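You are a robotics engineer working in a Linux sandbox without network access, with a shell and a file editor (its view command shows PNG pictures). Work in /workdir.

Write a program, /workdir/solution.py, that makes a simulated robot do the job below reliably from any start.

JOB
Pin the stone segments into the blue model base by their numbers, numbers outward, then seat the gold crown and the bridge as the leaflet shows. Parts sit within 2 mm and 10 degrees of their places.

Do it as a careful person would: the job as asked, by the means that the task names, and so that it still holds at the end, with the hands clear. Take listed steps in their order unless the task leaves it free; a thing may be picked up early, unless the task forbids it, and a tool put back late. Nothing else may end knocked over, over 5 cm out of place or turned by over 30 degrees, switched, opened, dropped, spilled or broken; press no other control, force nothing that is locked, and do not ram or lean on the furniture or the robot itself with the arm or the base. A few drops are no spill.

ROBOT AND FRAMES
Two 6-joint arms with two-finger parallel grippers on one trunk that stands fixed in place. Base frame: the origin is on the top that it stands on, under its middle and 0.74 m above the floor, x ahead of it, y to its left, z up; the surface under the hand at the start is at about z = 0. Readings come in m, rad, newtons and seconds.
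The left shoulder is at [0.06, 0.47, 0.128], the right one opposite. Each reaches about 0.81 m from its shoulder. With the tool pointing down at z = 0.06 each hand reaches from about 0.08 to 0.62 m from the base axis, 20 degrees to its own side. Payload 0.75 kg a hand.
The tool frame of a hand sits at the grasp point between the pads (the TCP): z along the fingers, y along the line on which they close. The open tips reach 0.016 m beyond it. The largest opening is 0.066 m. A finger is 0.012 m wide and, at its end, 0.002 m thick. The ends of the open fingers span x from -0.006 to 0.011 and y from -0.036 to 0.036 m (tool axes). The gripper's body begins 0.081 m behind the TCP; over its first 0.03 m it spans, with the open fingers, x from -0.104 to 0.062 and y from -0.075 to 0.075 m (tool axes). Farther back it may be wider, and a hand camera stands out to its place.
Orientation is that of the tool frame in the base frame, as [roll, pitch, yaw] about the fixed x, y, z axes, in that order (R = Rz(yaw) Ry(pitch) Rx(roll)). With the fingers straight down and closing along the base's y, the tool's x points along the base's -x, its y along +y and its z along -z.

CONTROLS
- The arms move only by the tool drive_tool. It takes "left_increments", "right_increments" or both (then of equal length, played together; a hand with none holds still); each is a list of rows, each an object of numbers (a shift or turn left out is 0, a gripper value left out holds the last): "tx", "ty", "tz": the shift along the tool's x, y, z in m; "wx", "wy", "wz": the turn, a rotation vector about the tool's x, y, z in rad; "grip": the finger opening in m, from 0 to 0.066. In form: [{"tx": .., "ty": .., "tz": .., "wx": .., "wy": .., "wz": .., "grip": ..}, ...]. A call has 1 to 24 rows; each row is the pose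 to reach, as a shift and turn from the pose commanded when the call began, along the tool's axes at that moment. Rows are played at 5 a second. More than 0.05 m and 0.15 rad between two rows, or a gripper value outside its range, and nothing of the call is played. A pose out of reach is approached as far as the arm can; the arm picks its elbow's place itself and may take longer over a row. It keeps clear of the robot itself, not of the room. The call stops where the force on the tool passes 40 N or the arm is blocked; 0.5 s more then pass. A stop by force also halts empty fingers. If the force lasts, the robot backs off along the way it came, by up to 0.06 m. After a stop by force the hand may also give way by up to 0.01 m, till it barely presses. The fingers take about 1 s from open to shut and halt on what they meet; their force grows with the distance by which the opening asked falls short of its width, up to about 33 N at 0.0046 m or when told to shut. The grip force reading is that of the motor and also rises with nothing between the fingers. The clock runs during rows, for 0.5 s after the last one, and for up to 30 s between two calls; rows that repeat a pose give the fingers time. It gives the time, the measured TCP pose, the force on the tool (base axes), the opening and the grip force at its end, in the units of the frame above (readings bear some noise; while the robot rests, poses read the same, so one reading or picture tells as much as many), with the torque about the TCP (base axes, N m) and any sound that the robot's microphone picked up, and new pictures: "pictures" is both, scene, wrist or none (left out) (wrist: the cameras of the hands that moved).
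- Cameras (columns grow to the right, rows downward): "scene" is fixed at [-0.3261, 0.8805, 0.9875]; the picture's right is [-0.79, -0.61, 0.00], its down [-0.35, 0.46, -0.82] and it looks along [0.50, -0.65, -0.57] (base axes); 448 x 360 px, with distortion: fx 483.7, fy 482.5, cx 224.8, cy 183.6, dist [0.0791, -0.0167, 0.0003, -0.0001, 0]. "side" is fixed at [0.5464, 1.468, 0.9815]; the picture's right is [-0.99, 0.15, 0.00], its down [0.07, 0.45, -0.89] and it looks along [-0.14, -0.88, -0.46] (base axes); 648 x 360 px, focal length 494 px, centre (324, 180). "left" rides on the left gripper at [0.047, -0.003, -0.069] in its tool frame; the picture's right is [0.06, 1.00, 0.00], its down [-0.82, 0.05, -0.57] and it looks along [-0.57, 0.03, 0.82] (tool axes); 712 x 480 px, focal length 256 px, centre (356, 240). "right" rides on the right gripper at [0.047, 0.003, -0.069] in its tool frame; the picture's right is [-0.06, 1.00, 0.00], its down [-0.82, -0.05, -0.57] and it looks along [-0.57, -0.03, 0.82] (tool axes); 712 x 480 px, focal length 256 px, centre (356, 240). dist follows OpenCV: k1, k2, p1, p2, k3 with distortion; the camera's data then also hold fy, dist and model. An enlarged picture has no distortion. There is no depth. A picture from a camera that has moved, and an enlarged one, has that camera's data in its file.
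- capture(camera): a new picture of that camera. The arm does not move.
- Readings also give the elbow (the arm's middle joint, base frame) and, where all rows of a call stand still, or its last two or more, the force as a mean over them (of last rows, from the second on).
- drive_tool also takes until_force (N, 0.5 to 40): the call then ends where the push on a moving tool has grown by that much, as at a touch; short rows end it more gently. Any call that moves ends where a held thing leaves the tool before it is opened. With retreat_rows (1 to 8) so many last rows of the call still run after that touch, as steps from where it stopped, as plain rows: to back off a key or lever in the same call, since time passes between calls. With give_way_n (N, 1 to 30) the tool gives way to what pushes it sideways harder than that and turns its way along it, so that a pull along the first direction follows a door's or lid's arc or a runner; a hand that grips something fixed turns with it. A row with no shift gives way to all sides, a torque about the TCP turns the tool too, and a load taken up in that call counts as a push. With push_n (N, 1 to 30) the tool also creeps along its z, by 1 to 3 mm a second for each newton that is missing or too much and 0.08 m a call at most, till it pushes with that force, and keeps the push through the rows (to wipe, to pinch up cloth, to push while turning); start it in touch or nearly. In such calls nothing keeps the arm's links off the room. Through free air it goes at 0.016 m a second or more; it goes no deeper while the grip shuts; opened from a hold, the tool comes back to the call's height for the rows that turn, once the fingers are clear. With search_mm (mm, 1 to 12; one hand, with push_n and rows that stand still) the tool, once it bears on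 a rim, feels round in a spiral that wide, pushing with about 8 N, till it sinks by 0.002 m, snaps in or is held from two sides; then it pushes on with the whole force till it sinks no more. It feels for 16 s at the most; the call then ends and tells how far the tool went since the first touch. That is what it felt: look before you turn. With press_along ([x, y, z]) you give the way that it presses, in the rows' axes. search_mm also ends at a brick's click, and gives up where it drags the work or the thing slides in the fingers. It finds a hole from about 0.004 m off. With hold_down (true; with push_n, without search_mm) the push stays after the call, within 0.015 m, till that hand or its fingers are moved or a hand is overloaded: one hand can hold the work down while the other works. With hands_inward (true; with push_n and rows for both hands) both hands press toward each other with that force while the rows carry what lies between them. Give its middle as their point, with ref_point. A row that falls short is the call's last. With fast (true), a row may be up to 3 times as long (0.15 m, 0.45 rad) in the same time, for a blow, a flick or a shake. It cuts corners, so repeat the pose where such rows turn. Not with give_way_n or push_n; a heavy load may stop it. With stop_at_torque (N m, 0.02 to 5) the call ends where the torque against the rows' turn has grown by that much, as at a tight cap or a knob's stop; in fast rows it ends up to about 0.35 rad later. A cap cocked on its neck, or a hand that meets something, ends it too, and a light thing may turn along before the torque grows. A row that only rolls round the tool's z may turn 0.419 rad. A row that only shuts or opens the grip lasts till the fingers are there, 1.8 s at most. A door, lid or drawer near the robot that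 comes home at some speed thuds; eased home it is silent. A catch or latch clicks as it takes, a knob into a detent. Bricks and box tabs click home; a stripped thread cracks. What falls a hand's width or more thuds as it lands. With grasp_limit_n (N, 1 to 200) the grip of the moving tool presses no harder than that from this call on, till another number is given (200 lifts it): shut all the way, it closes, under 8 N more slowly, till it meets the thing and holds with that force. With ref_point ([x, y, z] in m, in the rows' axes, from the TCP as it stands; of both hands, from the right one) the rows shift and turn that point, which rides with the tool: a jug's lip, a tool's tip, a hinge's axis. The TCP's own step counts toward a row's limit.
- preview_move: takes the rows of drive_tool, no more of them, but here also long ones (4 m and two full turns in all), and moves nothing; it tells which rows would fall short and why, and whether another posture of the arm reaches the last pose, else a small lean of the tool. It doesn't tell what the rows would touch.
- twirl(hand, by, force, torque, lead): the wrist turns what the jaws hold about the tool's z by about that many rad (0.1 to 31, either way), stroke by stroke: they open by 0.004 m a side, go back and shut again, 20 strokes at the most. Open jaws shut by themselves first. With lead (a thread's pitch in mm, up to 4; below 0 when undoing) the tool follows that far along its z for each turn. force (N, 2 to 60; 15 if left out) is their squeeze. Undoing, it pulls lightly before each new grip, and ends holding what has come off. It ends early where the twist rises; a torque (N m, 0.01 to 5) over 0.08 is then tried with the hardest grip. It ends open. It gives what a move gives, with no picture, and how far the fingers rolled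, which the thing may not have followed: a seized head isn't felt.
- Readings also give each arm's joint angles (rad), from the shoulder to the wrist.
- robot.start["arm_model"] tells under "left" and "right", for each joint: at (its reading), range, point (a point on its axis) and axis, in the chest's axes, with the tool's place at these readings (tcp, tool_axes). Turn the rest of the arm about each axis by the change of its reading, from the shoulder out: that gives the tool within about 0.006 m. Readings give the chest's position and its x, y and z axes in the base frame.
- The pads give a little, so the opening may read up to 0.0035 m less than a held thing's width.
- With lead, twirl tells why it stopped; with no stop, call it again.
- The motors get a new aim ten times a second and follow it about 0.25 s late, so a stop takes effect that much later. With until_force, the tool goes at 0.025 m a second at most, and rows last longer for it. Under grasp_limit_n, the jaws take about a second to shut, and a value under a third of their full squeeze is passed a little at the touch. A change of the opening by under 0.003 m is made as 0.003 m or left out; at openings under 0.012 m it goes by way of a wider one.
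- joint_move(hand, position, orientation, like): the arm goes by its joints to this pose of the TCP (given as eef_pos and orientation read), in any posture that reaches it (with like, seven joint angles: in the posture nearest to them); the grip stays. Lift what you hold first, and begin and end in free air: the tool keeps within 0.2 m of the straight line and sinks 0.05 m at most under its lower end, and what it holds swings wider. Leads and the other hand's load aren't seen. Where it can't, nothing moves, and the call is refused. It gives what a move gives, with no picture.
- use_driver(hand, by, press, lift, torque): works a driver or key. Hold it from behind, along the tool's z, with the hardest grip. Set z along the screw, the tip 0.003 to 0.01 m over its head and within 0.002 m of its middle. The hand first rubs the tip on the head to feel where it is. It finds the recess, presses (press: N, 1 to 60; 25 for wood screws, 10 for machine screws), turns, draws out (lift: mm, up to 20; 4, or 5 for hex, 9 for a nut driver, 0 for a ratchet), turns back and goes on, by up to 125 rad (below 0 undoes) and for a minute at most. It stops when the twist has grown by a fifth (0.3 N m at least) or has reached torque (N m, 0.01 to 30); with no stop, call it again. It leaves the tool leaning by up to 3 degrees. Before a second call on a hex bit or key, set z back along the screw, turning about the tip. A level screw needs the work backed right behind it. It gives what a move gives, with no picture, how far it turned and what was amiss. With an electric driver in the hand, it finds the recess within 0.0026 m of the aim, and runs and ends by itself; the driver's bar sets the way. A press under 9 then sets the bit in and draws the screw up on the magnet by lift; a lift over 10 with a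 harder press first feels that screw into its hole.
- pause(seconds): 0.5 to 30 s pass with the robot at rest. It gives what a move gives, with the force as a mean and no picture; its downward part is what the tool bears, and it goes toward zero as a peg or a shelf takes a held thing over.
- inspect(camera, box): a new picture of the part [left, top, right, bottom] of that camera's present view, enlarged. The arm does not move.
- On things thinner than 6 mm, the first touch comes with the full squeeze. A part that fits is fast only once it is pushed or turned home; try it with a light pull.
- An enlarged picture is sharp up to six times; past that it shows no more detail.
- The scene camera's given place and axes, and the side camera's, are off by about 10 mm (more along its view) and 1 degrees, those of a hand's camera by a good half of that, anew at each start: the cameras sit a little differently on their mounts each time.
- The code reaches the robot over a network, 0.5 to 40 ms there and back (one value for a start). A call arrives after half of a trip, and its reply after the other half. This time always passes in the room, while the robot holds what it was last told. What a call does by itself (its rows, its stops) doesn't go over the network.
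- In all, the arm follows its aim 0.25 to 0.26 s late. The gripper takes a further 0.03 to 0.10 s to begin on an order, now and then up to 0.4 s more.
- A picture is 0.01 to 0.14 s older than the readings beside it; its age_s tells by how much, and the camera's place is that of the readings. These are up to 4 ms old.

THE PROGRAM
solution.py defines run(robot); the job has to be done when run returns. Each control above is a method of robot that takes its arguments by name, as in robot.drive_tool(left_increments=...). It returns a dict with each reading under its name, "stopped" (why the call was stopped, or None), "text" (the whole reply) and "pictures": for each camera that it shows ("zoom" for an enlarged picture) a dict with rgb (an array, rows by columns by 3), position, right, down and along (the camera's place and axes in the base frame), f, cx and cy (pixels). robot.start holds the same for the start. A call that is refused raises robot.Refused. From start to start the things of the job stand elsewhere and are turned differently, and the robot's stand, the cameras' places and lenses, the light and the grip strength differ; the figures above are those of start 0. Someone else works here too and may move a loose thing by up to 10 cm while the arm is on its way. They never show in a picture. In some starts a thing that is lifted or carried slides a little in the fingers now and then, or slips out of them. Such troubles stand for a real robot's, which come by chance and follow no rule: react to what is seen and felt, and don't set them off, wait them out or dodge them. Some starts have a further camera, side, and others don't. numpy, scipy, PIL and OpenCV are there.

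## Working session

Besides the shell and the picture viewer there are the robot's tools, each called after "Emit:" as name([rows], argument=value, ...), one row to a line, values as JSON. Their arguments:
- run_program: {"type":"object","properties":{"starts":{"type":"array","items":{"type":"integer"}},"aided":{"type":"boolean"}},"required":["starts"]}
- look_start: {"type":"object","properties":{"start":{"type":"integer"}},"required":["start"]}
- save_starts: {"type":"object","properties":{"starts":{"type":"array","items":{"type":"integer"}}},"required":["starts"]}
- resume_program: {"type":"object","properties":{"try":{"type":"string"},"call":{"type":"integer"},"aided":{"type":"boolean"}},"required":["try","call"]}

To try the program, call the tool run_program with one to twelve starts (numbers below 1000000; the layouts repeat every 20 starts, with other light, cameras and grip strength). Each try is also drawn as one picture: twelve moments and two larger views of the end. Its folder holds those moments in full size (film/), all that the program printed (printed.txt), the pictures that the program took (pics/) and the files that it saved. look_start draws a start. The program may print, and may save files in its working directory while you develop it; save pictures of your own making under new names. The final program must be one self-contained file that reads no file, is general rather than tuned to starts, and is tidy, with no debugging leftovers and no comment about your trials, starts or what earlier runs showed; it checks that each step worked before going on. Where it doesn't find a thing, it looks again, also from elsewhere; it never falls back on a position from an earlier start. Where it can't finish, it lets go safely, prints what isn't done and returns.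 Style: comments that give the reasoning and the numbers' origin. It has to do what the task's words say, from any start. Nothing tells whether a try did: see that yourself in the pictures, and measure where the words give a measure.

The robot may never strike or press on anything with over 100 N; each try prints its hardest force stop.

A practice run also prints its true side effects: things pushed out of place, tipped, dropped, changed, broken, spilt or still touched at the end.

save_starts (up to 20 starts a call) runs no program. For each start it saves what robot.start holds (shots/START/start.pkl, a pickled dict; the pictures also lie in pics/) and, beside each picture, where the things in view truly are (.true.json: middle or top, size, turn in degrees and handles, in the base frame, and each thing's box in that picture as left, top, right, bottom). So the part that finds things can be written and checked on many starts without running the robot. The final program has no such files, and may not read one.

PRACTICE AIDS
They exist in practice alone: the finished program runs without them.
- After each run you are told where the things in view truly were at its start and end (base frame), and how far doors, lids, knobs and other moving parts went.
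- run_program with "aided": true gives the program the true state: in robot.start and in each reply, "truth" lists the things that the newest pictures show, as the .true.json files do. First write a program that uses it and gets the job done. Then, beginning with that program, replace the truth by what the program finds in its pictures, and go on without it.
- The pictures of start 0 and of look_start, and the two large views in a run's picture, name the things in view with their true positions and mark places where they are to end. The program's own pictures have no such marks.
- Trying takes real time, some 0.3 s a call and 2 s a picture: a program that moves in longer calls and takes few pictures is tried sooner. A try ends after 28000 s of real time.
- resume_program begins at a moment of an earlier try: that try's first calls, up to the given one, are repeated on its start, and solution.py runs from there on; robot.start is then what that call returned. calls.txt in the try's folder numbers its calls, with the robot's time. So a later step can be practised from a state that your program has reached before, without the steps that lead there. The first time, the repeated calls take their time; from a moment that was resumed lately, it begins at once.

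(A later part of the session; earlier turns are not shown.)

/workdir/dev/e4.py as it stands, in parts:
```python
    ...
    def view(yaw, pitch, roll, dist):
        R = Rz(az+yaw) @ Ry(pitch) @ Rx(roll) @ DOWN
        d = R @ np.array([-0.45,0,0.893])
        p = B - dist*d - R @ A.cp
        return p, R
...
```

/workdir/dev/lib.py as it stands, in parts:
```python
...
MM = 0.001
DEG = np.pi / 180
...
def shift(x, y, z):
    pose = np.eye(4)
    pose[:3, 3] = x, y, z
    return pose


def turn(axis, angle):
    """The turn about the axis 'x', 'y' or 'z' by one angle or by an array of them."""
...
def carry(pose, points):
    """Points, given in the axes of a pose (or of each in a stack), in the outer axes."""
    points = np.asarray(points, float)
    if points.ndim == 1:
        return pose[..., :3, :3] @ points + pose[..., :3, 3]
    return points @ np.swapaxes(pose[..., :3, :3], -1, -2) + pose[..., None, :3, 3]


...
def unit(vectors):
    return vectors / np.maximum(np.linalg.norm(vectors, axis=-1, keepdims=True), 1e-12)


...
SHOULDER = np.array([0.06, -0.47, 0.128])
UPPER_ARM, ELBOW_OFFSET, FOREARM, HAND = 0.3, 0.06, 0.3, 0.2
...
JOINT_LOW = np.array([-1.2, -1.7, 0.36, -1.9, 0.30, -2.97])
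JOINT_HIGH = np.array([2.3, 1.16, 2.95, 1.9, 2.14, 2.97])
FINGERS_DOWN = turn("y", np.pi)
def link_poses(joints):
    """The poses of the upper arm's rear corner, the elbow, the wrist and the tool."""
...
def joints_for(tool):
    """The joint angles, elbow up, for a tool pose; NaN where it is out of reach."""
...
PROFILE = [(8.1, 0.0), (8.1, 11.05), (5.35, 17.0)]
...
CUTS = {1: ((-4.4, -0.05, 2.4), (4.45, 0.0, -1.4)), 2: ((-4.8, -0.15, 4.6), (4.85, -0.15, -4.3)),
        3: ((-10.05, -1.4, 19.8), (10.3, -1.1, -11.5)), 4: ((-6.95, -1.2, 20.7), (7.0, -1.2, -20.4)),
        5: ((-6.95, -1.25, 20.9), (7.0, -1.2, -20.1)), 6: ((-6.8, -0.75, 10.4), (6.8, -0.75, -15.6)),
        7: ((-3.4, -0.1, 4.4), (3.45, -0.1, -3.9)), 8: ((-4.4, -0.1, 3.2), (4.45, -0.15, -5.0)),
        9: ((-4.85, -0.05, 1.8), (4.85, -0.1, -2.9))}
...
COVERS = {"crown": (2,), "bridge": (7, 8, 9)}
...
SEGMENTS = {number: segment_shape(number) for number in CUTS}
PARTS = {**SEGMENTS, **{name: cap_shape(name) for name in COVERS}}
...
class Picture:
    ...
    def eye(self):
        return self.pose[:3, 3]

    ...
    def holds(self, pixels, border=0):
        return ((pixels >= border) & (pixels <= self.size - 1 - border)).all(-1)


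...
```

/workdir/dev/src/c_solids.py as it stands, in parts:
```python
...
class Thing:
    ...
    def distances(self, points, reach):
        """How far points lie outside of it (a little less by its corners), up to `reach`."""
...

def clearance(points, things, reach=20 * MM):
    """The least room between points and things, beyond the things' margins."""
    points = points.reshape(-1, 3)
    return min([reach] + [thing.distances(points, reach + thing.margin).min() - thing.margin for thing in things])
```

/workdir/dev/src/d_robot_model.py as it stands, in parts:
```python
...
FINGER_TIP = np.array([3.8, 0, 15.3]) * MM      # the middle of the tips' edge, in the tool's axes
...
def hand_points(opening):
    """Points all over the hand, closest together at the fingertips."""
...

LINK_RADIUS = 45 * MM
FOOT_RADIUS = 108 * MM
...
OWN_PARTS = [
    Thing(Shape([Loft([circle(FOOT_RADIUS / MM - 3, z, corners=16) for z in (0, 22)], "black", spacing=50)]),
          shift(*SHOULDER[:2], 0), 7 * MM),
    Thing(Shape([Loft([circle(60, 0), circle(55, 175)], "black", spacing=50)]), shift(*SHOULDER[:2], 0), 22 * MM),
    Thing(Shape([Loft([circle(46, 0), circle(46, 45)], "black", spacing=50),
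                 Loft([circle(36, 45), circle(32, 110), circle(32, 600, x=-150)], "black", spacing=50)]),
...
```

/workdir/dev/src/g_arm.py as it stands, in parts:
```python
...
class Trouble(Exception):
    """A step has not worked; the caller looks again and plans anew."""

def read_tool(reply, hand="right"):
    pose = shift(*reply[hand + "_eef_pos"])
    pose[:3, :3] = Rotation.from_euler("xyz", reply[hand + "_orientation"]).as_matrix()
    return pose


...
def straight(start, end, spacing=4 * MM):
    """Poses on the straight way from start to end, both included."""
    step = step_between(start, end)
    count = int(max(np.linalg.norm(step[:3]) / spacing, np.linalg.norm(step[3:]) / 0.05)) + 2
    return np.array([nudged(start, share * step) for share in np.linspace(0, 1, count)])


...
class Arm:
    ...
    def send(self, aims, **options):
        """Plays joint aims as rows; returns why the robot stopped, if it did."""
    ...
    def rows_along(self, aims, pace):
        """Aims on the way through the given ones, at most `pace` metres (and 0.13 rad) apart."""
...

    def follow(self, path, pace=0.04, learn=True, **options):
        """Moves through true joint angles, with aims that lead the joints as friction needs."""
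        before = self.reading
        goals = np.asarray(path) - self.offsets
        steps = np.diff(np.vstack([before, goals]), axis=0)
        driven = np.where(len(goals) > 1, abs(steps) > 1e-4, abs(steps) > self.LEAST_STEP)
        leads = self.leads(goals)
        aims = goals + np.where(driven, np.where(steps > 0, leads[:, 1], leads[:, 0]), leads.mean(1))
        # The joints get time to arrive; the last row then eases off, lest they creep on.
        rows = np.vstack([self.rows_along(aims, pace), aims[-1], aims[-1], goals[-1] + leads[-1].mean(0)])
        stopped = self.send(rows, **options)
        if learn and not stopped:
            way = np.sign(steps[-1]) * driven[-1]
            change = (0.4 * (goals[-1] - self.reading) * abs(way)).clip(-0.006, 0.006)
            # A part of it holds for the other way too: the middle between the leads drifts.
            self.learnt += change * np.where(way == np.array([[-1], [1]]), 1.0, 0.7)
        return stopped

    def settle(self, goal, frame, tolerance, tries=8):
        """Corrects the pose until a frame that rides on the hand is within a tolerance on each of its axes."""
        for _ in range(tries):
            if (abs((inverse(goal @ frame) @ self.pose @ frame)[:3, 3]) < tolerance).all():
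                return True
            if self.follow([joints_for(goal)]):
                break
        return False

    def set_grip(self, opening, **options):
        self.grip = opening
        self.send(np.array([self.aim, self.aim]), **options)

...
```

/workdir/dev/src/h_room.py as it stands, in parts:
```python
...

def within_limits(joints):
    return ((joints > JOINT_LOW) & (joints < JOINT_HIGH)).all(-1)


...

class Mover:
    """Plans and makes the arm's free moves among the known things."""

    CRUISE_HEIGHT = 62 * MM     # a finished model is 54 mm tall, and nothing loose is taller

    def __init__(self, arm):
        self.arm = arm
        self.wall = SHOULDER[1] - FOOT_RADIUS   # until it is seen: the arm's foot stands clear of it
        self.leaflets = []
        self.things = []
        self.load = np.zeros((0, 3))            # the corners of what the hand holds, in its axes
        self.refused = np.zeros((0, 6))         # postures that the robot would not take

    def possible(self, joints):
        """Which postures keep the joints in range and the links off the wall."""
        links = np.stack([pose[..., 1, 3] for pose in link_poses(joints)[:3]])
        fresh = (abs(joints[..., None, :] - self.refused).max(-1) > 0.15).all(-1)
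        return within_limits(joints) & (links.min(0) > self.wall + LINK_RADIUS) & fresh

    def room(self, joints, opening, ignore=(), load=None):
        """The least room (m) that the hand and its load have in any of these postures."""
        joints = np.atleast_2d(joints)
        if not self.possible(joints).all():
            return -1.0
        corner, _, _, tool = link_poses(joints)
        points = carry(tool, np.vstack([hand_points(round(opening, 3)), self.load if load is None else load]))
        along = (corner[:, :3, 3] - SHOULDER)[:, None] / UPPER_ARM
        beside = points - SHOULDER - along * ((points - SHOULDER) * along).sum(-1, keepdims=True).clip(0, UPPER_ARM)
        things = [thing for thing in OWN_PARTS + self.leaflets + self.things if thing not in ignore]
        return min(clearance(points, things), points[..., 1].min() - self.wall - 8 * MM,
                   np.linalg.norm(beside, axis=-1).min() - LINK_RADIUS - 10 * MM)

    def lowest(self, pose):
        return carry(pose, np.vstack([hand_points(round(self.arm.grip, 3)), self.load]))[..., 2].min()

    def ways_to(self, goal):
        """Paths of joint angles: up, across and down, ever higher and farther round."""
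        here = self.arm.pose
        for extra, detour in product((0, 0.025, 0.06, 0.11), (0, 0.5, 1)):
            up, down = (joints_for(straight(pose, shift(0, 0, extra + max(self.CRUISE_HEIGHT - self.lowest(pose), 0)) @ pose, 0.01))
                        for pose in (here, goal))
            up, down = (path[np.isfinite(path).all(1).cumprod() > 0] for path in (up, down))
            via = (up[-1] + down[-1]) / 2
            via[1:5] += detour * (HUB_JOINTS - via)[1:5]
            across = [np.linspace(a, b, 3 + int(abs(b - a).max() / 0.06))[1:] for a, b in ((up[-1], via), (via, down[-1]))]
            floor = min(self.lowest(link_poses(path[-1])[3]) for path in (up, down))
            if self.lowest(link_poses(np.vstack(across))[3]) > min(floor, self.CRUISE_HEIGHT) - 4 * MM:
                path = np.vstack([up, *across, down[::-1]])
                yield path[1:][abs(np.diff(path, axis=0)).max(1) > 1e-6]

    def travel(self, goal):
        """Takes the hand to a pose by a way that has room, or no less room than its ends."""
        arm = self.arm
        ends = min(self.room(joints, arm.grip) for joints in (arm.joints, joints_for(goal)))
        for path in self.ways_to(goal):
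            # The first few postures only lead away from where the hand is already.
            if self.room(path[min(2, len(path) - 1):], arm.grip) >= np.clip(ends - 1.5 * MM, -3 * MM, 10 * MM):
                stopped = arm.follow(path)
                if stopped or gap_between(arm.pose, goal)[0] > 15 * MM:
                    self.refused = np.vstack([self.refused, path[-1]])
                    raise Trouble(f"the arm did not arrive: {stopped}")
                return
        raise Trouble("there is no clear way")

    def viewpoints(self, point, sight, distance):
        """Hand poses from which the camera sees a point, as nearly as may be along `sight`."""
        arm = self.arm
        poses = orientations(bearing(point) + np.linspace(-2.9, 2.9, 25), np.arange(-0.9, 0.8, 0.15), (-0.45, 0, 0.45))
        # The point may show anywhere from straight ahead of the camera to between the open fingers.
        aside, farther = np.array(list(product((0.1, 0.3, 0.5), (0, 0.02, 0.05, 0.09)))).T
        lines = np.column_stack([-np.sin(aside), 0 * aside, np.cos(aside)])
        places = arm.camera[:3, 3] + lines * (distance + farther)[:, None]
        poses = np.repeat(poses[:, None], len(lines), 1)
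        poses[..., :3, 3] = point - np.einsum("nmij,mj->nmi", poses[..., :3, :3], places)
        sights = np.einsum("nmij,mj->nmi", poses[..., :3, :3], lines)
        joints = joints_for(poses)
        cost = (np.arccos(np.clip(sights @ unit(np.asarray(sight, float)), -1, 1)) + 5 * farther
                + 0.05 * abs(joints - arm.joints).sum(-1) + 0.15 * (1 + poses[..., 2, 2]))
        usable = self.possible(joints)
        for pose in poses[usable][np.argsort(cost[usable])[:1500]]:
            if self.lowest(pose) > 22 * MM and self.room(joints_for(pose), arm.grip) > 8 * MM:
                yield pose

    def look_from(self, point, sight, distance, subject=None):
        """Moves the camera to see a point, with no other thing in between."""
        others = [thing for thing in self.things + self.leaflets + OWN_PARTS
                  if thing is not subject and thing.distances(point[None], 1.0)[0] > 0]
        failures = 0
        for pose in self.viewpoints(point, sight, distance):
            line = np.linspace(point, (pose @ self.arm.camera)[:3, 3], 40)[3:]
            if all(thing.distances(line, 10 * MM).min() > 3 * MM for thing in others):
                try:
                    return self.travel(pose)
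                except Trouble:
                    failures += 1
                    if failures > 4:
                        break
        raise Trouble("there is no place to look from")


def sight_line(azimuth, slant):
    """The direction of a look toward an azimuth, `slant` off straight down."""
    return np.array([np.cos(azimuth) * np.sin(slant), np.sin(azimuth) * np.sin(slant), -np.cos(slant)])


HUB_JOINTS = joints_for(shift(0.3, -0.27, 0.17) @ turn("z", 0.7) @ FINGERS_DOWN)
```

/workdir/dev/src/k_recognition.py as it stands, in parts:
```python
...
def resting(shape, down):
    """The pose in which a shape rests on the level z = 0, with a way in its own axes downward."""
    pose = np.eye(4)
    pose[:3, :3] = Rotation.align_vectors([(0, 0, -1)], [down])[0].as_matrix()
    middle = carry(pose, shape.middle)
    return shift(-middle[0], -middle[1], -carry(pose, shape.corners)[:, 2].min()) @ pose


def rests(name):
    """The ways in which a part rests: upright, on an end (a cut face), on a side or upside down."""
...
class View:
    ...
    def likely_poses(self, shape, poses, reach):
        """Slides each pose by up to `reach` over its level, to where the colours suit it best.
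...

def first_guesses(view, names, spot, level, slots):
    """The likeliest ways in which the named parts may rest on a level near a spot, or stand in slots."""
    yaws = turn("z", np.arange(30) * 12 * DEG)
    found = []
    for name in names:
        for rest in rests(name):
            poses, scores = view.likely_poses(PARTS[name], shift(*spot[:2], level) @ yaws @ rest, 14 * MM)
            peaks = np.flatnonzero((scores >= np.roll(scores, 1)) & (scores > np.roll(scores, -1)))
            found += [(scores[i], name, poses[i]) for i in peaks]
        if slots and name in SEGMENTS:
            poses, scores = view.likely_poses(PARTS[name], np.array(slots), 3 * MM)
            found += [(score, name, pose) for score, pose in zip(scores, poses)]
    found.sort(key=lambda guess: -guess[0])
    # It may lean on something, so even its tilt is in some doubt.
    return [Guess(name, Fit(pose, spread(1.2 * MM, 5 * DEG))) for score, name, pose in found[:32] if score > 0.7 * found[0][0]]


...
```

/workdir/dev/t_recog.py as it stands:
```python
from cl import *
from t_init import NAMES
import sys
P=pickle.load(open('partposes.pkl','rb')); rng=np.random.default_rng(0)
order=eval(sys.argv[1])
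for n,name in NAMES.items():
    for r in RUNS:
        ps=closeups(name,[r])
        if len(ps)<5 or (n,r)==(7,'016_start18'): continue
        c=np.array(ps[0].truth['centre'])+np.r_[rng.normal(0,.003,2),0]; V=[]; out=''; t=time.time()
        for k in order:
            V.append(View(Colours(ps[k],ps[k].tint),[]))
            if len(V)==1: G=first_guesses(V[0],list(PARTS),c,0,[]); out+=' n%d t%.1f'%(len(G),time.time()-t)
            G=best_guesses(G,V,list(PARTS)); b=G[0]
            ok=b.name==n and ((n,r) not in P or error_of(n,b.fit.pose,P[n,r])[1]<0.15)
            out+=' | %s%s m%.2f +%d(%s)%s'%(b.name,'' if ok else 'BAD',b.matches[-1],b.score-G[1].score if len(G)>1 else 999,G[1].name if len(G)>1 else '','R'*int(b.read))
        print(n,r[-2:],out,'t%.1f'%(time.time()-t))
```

```bash
cd /workdir/dev
python3 - <<'E'
p='src/g_arm.py'; s=open(p).read()
a=s.index("    def follow("); b=s.index("    def settle(")
s=s[:a]+'''    def follow(self, path, pace=0.04, learn=True):
        """Moves through true joint angles, with aims that lead the joints as friction needs."""
        goals = np.vstack([self.reading, np.asarray(path) - self.offsets])
        steps = np.diff(goals, axis=0)
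        # The first aim only takes up the slack, so that all joints then start together.
        ways = (np.sign(steps) * (abs(steps) > 1e-4) * (np.ptp(goals, axis=0) > self.LEAST_STEP))[[0, *range(len(steps))]]
        leads = self.leads(goals)
        aims = goals + leads.mean(1) + ways * (leads[:, 1] - leads.mean(1))
        # The joints get time to arrive; the last row then eases off, lest they creep on.
        stopped = self.send(np.vstack([self.rows_along(aims, pace), aims[-1], aims[-1], goals[-1] + leads[-1].mean(0)]))
        if learn and not stopped:
            change = (0.4 * (goals[-1] - self.reading) * abs(ways[-1])).clip(-0.006, 0.006)
            # A part of it holds for the other way too: the middle between the leads drifts.
            self.learnt += change * np.where(ways[-1] == np.array([[-1], [1]]), 1.0, 0.7)
        return stopped

    def slide(self, goal, pace=0.012, learn=True):
        """Moves the hand straight to a pose nearby."""
        path = joints_for(straight(self.pose, goal, 0.015)[1:])
        if not np.isfinite(path).all() or abs(path - self.joints).max() > 0.9:
            raise Trouble("the pose is out of reach")
        stopped = self.follow(path, pace, learn)
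        if stopped:
            raise Trouble(stopped)

'''+s[b:]
s=s.replace('''            if self.follow([joints_for(goal)]):
                break
''','''            self.slide(goal)
''')
open(p,'w').write(s)

p='src/d_robot_model.py'; s=open(p).read()
s=s.replace('''LINK_RADIUS = 45''','''def allowance(points):
    """How much of the usual margin each point of the hand may use up: the tips are placed most exactly."""
    return 2.3 * MM * np.clip(1 - (FINGER_TIP[2] - points[:, 2]) / (50 * MM), 0, 1)


LINK_RADIUS = 45''')
open(p,'w').write(s)

p='src/c_solids.py'; s=open(p).read()
s=s[:s.index("def clearance")]+'''def clearances(points, things, reach=15 * MM):
    """The room (up to `reach`) between each point and the nearest thing, beyond that thing's margin."""
    flat = points.reshape(-1, 3)
    low, high, found = flat.min(0), flat.max(0), np.full(len(flat), reach)
    for thing in things:
        if np.linalg.norm(thing.middle - np.clip(thing.middle, low, high)) < thing.shape.radius + reach + thing.margin:
            found = np.minimum(found, thing.distances(flat, reach + thing.margin) - thing.margin)
    return found.reshape(points.shape[:-1])
'''
open(p,'w').write(s)

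p='src/h_room.py'; s=open(p).read()
a=s.index("class Mover:"); b=s.index("    def viewpoints(")
s=s[:a]+'''class Mover:
    """Plans and makes the arm's free moves among the things of a Scene."""

    CRUISE_HEIGHT = 62 * MM     # a finished model is 55 mm tall, and nothing loose is taller

    def __init__(self, arm, scene):
        self.arm, self.scene = arm, scene
        self.load = np.zeros((0, 3))            # the corners of what the hand holds, in its axes
        self.refused = np.zeros((0, 6))         # postures that the robot would not take
        self.random = np.random.default_rng(0)

    def possible(self, joints):
        """Which postures keep the joints in range and the links off the wall."""
        links = np.stack([pose[..., 1, 3] for pose in link_poses(joints)[:3]])
        fresh = (abs(joints[..., None, :] - self.refused).max(-1) > 0.15).all(-1)
        return within_limits(joints) & (links.min(0) > self.scene.wall + LINK_RADIUS) & fresh

    def room(self, joints, opening=None, ignore=(), loaded=True):
        """The least room (m) that the hand and its load have in any of these postures."""
        joints = np.atleast_2d(joints)
        if not self.possible(joints).all():
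            return -1.0
        corner, _, _, tool = link_poses(joints)
        local = self.points(opening, loaded)
        points = carry(tool, local)
        along = (corner[:, :3, 3] - SHOULDER)[:, None] / UPPER_ARM
        beside = points - SHOULDER - along * ((points - SHOULDER) * along).sum(-1, keepdims=True).clip(0, UPPER_ARM)
        things = [thing for thing in OWN_PARTS + self.scene.things if thing not in ignore]
        near = np.minimum(clearances(points, things), points[..., 2] - TABLE_MARGIN) + allowance(local)
        return min(near.min(), points[..., 1].min() - self.scene.wall - 8 * MM,
                   np.linalg.norm(beside, axis=-1).min() - LINK_RADIUS - 10 * MM)

    def points(self, opening=None, loaded=True):
        hand = hand_points(round(self.arm.opening if opening is None else opening, 3))
        return np.vstack([hand, self.load]) if loaded else hand

    def lowest(self, pose):
        return (pose[..., 2, :3] @ self.points().T + pose[..., 2, 3:]).min()

    def ascent(self, pose, extra):
        """The postures straight up from a pose to above the cruising height, as far as they are possible."""
        top = shift(0, 0, extra + max(self.CRUISE_HEIGHT - self.lowest(pose), 0)) @ pose
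        path = joints_for(straight(pose, top, 0.01))
        return path[np.r_[True, self.possible(path[1:]).cumprod() > 0]]

    def ways_to(self, goal):
        """Paths of joint angles: up, across and down, ever higher and farther round."""
        ends = {extra: [self.ascent(pose, extra) for pose in (self.arm.pose, goal)] for extra in (0, 0.025, 0.06, 0.11)}
        plain = [(extra, pull, 0) for extra in ends for pull in (0, 0.5, 1)]
        for extra, pull, scatter in plain + [(extra, self.random.uniform(), 0.4) for extra in 40 * list(ends)]:
            up, down = ends[extra]
            across = np.linspace(up[-1], down[-1], 4)
            across[1:3, 1:5] += pull * (HUB_JOINTS - across[1:3])[:, 1:5]
            across[1:3] += scatter * self.random.normal(size=(2, 6))
            across = np.vstack([np.linspace(a, b, 2 + int(abs(b - a).max() / 0.06))[1:] for a, b in zip(across, across[1:])])
            floor = min(self.lowest(link_poses(path[-1])[3]) for path in (up, down))
            if self.possible(across).all() and self.lowest(link_poses(across)[3]) > min(floor, self.CRUISE_HEIGHT) - 4 * MM:
                path = np.vstack([up, across, down[::-1]])
                yield path[1:][abs(np.diff(path, axis=0)).max(1) > 1e-6]

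    def travel(self, goal):
        """Takes the hand to a pose by a way that has room, or no less room than its ends."""
        arm = self.arm
        ends = min(self.room(joints) for joints in (arm.joints, joints_for(goal)))
        needed = np.clip(ends - 1.5 * MM, -3 * MM, 8 * MM)
        for path in self.ways_to(goal):
            # The first few postures only lead away from where the hand is already.
            onward = path[min(2, len(path) - 1):]
            if self.room(onward[::5]) >= needed and self.room(onward) >= needed:
                stopped = arm.follow(path)
                if stopped and not arm.has_lost_load():
                    self.refused = np.vstack([self.refused[-20:], path[-1]])
                if stopped:
                    raise Trouble(stopped)
                return
        raise NoWay("there is no clear way")

'''+s[b:]
s=s.replace("self.room(joints_for(pose), arm.grip) > 8 * MM","self.room(joints_for(pose)) > 8 * MM")
a=s.index("    def look_from("); b=s.index("def sight_line")
s=s[:a]+'''    def look_from(self, point, sight, distance, subjects=()):
        """Moves the camera to see a point, with nothing but the subjects in between."""
        others = [thing for thing in self.scene.things + OWN_PARTS
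                  if thing not in subjects and thing.distances(point[None], 1.0)[0] > 0]
        failures = 0
        for pose in self.viewpoints(point, sight, distance):
            line = np.linspace(point, (pose @ self.arm.camera)[:3, 3], 40)[3:]
            if all(thing.distances(line, 10 * MM).min() > 3 * MM for thing in others):
                try:
                    return self.travel(pose)
                except NoWay:
                    failures += 1
                    if failures > 4:
                        break
        raise NoWay("there is no place to look from")


'''+s[b:]
s=s.replace("def within_limits","TABLE_MARGIN = 3 * MM\n\n\ndef within_limits")
open(p,'w').write(s)

p='src/g_arm.py'; s=open(p).read()
s=s.replace('''def read_tool(''','''class NoWay(Trouble):
    """No clear way was found; the arm has not moved."""


def read_tool(''')
s=s.replace('''    def set_grip(self''','''    def has_lost_load(self):
        """Whether the fingers, told to shut, have met (the thinnest part is 7 mm thick)."""
        return self.grip == 0 and self.opening < 3.5 * MM

    def set_grip(self''')
open(p,'w').write(s)

p='src/k_recognition.py'; s=open(p).read()
s=s.replace('''def first_guesses(view, names, spot, level, slots):
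    """The likeliest ways in which the named parts may rest on a level near a spot, or stand in slots."""
    yaws = turn("z", np.arange(30) * 12 * DEG)
    found = []
    for name in names:
        for rest in rests(name):
            poses, scores = view.likely_poses(PARTS[name], shift(*spot[:2], level) @ yaws @ rest, 14 * MM)
''','''def first_guesses(view, names, spot, level, slots, leaning):
    """The likeliest ways in which the named parts may rest or lean on a level near a spot, or stand in slots."""
    yaws = turn("z", np.arange(30) * 12 * DEG)
    leans = [turn(axis, angle) for axis in "xy" for angle in (-0.4, 0.4)] if leaning else [np.eye(4)]
    found = []
    for name in names:
        for rest, lean in product(rests(name), leans):
            rest = resting(PARTS[name], -(lean @ rest)[2, :3])
            poses, scores = view.likely_poses(PARTS[name], shift(*spot[:2], level) @ yaws @ rest, 14 * MM)
''')
s=s.replace('''    # It may lean on something, so even its tilt is in some doubt.
''','')
open(p,'w').write(s)
E
cat > src/l_planning.py <<'E'


# ---------------------------------------------------------------------------
# Choosing grips, and places at which to change them
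# ---------------------------------------------------------------------------

HOVER = 30 * MM         # lifts a pin, or the fingertips, clear of the tallest teeth
SPARE_OPENING = 9 * MM  # of the fingers round a part; in the crowded arch, half of it


@dataclass
class Grips:
    """Poses of the hand in a part's axes, the part's width in each, and how poorly each holds."""
    poses: np.ndarray
    widths: np.ndarray
    costs: np.ndarray

    def __add__(self, other):
        return Grips(*(np.concatenate([getattr(self, key), getattr(other, key)]) for key in ("poses", "widths", "costs")))


def faces_to_pinch(name):
    """Pairs of faces (mm): the turn from y to across them, their middle, half sizes and distance, and a cost."""
    if name in SEGMENTS:
        left, right = CUTS[name]
        inner = right[0] + PROFILE[0][0] * np.sin(right[2] * DEG)
        # The cut faces slant, and they can't be held once there is a neighbour.
        return [(0, (0, 0, 5.5), (inner, 5.5), 16.2, 0), (90, (0, 0, 7), (7, 7), right[0] - left[0] + 1, 1)]
    middle, length = PARTS[name].middle / MM, np.ptp(PARTS[name].corners[:, 0]) / MM
    return [(0, (0, 0, 3.2), (4, 2.5), 10.6, 0), (90, (*middle[:2], 3.2), (4, 2.5), length, 0.5)]


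@lru_cache(maxsize=None)
def grips_for(name):
    """Grips from all round each pair of faces, with the fingertips well on them."""
    pitches = np.array([0, 12, 25, 35, 42, 48, 55, 65, 78, 90, 115, 132, 138, 155]) * DEG
    pitches = np.r_[pitches, -pitches[1:], np.pi] if name in COVERS else np.r_[pitches[:11], -pitches[1:11]]
    pad = FINGER_TIP + np.array([(x, 0, z) for x in np.linspace(-4.5, 4.5, 7) for z in (0, -1, -2.5)]) * MM
    poses, widths, costs = [], [], []
    for angle, middle, halves, width, cost in faces_to_pinch(name):
        faces = shift(*np.multiply(middle, MM)) @ turn("z", angle * DEG)
        for flip, pitch, x, z in product((0, np.pi), pitches, (-2, -1, 0, 1, 2), (-0.25, 0.25)):
            hand = shift(x * MM, 0, z * halves[1] * MM) @ turn("z", flip) @ turn("y", pitch) @ FINGERS_DOWN @ shift(*-FINGER_TIP)
            share = np.clip((halves - abs(carry(hand, pad)[:, ::2]) / MM) / 1.5 + 0.5, 0, 1).prod(1).mean()
            if share > 0.4:
                poses.append(faces @ hand)
                widths.append(width * MM)
                costs.append(cost + 1.5 * (1 - share) + 0.08 * abs(x))
    return Grips(np.array(poses), np.array(widths), np.array(costs))


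def raised(hand, height):
    """The hand drawn up and away between its fingers' planes."""
    across = hand[..., :3, 1]
    moved = np.array(hand)
    moved[..., :3, 3] += height * unit(np.array([0, 0, 1]) - across * across[..., 2:])
    return moved


@dataclass(eq=False)
class Place:
    """A pose for a part, on the table or in the axes of the Thing that holds it there."""
    local: np.ndarray
    holder: Thing = None
    depth: float = 0.0      # how far the pin or the stump goes in

    @property
    def pose(self):
        return self.local if self.holder is None else self.holder.pose @ self.local

    @property
    def slack(self):
        """How far above its place a part may be let go: a pin with 8 mm in its slot slides home."""
        return max(self.depth - 8 * MM, 0)


class Route:
    """The cheapest way of a part to its seat, through up to two stops at which the grip is changed.

    The costs of each grip at each place begin as hopeful ones, from the arm's posture alone.
    Only those on the best route are checked for room, until that route stays the best.
    """
    STOP_COST = 3.0

    def __init__(self, mover, grips, start, seats, stops, ignore):
        """Without a start (a Place), the part is in the hand by the last of the grips."""
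        self.mover, self.grips, self.start, self.ignore = mover, grips, start, ignore
        self.places = seats + stops + ([start] if start else [])
        self.seats, self.stops = np.arange(len(seats)), len(seats) + np.arange(len(stops))
        poses = np.array([shift(0, 0, place.slack) @ place.pose for place in self.places])
        self.hands = poses[:, None] @ grips.poses
        self.costs = np.full(self.hands.shape[:2], np.inf)
        # Leant by over 60 degrees, the hand's body would meet the table.
        upright = self.hands[..., 2, 2] < -0.5
        self.costs[upright] = self.posture_costs(self.hands[upright])
        self.checked = np.zeros(self.costs.shape, bool)

    def posture_costs(self, hands):
        joints = joints_for(hands)
        corners = hand_points(0.022)[ConvexHull(hand_points(0.022)).vertices]
        height = (hands[:, 2, :3] @ corners.T + hands[:, 2, 3:] + allowance(corners)).min(1) - TABLE_MARGIN
        usable = self.mover.possible(joints) & self.mover.possible(joints_for(raised(hands, HOVER))) & (height > -0.3 * MM)
        spare = np.minimum(joints - JOINT_LOW, JOINT_HIGH - joints).min(1)
        return np.where(usable, 0.6 * np.arccos(-hands[:, 2, 2].clip(-1, 1)) ** 3 + 4 * np.maximum(0.2 - spare, 0), np.inf)

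    def check(self, place, grip):
        """Adds the cost of tight room to a grip at a place."""
        hand, width = self.hands[place, grip], self.grips.widths[grip]
        joints = joints_for(np.array([raised(hand, height) for height in (0, 5 * MM, 13 * MM, HOVER)]))
        spare = SPARE_OPENING / 2 if place in self.seats else SPARE_OPENING
        room = min(self.mover.room(joints, opening, self.ignore, loaded=False) for opening in (width, width + spare))
        self.checked[place, grip] = True
        self.costs[place, grip] += 0.8 * max(1 - room / MM, 0) ** 1.5 if room > -2 * MM else np.inf
        if room < -7 * MM:      # then moving the fingertips a little won't help
            self.costs[place, abs(self.grips.poses[:, :3, :3] - self.grips.poses[grip, :3, :3]).max((1, 2)) < 1e-6] = np.inf

    def cheapest(self):
        """The cost of the best route by the costs so far, and its steps: (place, grip) to take and to put."""
        taking = self.costs + self.grips.costs
        seat = self.seats[self.costs[self.seats].argmin(0)]
        onward, stages = self.costs[self.seats].min(0), []
        for _ in range(2 if len(self.stops) else 0):
            totals = taking[self.stops] + onward
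            via = self.costs[self.stops] + totals.min(1)[:, None] + self.STOP_COST
            stages.append((via.min(0) < onward, via.argmin(0), totals.argmin(1)))
            onward = np.minimum(onward, via.min(0))
        if self.start:
            grip = np.argmin(taking[-1] + onward)
            cost, steps = taking[-1, grip] + onward[grip], [(len(self.places) - 1, grip)]
        else:
            grip, cost, steps = len(onward) - 1, onward[-1], []
        for stopping, stop_for, grip_from in reversed(stages):
            if stopping[grip]:
                stop = stop_for[grip]
                steps += [(self.stops[stop], grip), (self.stops[stop], grip_from[stop])]
                grip = grip_from[stop]
        return cost, steps + [(seat[grip], grip)]

    def first_step(self):
        """The cost of the best route, the number of its first grip and the Place to put the part."""
        for _ in range(2500):
            cost, steps = self.cheapest()
            if not np.isfinite(cost):
                break
            unchecked = [step for step in steps if not self.checked[step]]
            if not unchecked:
                place, grip = steps[1 if self.start else 0]
                return cost, grip, self.places[place]
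            for step in unchecked:
                self.check(*step)
        return np.inf, None, None
E
```

```text
(no output)
```

```bash
cd /workdir; ls dev dev/src; wc -l dev/src/*
```

```text
dev:
X2.pkl
base_fit.pkl
build.py
bundle.py
cl.py
common.py
dbg.py
e1.py
e2.py
e3.py
e4.py
e5.py
e6.py
fit_arm.py
fit_base.py
fit_base2.py
glyphs.pkl
init.pkl
lib.py
mont.py
partposes.pkl
plot.py
src
t_fing.py
t_fing2.py
t_fitcaps.py
t_fitparts.py
t_init.py
t_rack.py
t_recog.py
t_survey.py
viewposes.pkl
views.pkl
vis.py
x1.py
x2.py
x3.py
x4.py
x5.py
x6.py
x7.py
xcommon.py

dev/src:
a_header.py
b_geometry.py
c_solids.py
d_models.py
d_parts.py
d_robot_model.py
e_vision.py
f_colours.py
g_arm.py
h_room.py
i_calibration.py
j_survey.py
k_recognition.py
l_planning.py
m_job.py
   13 dev/src/a_header.py
  102 dev/src/b_geometry.py
  137 dev/src/c_solids.py
   40 dev/src/d_models.py
  124 dev/src/d_parts.py
   64 dev/src/d_robot_model.py
  164 dev/src/e_vision.py
   76 dev/src/f_colours.py
  167 dev/src/g_arm.py
  143 dev/src/h_room.py
   60 dev/src/i_calibration.py
  196 dev/src/j_survey.py
  188 dev/src/k_recognition.py
  151 dev/src/l_planning.py
  104 dev/src/m_job.py
 1729 total
```

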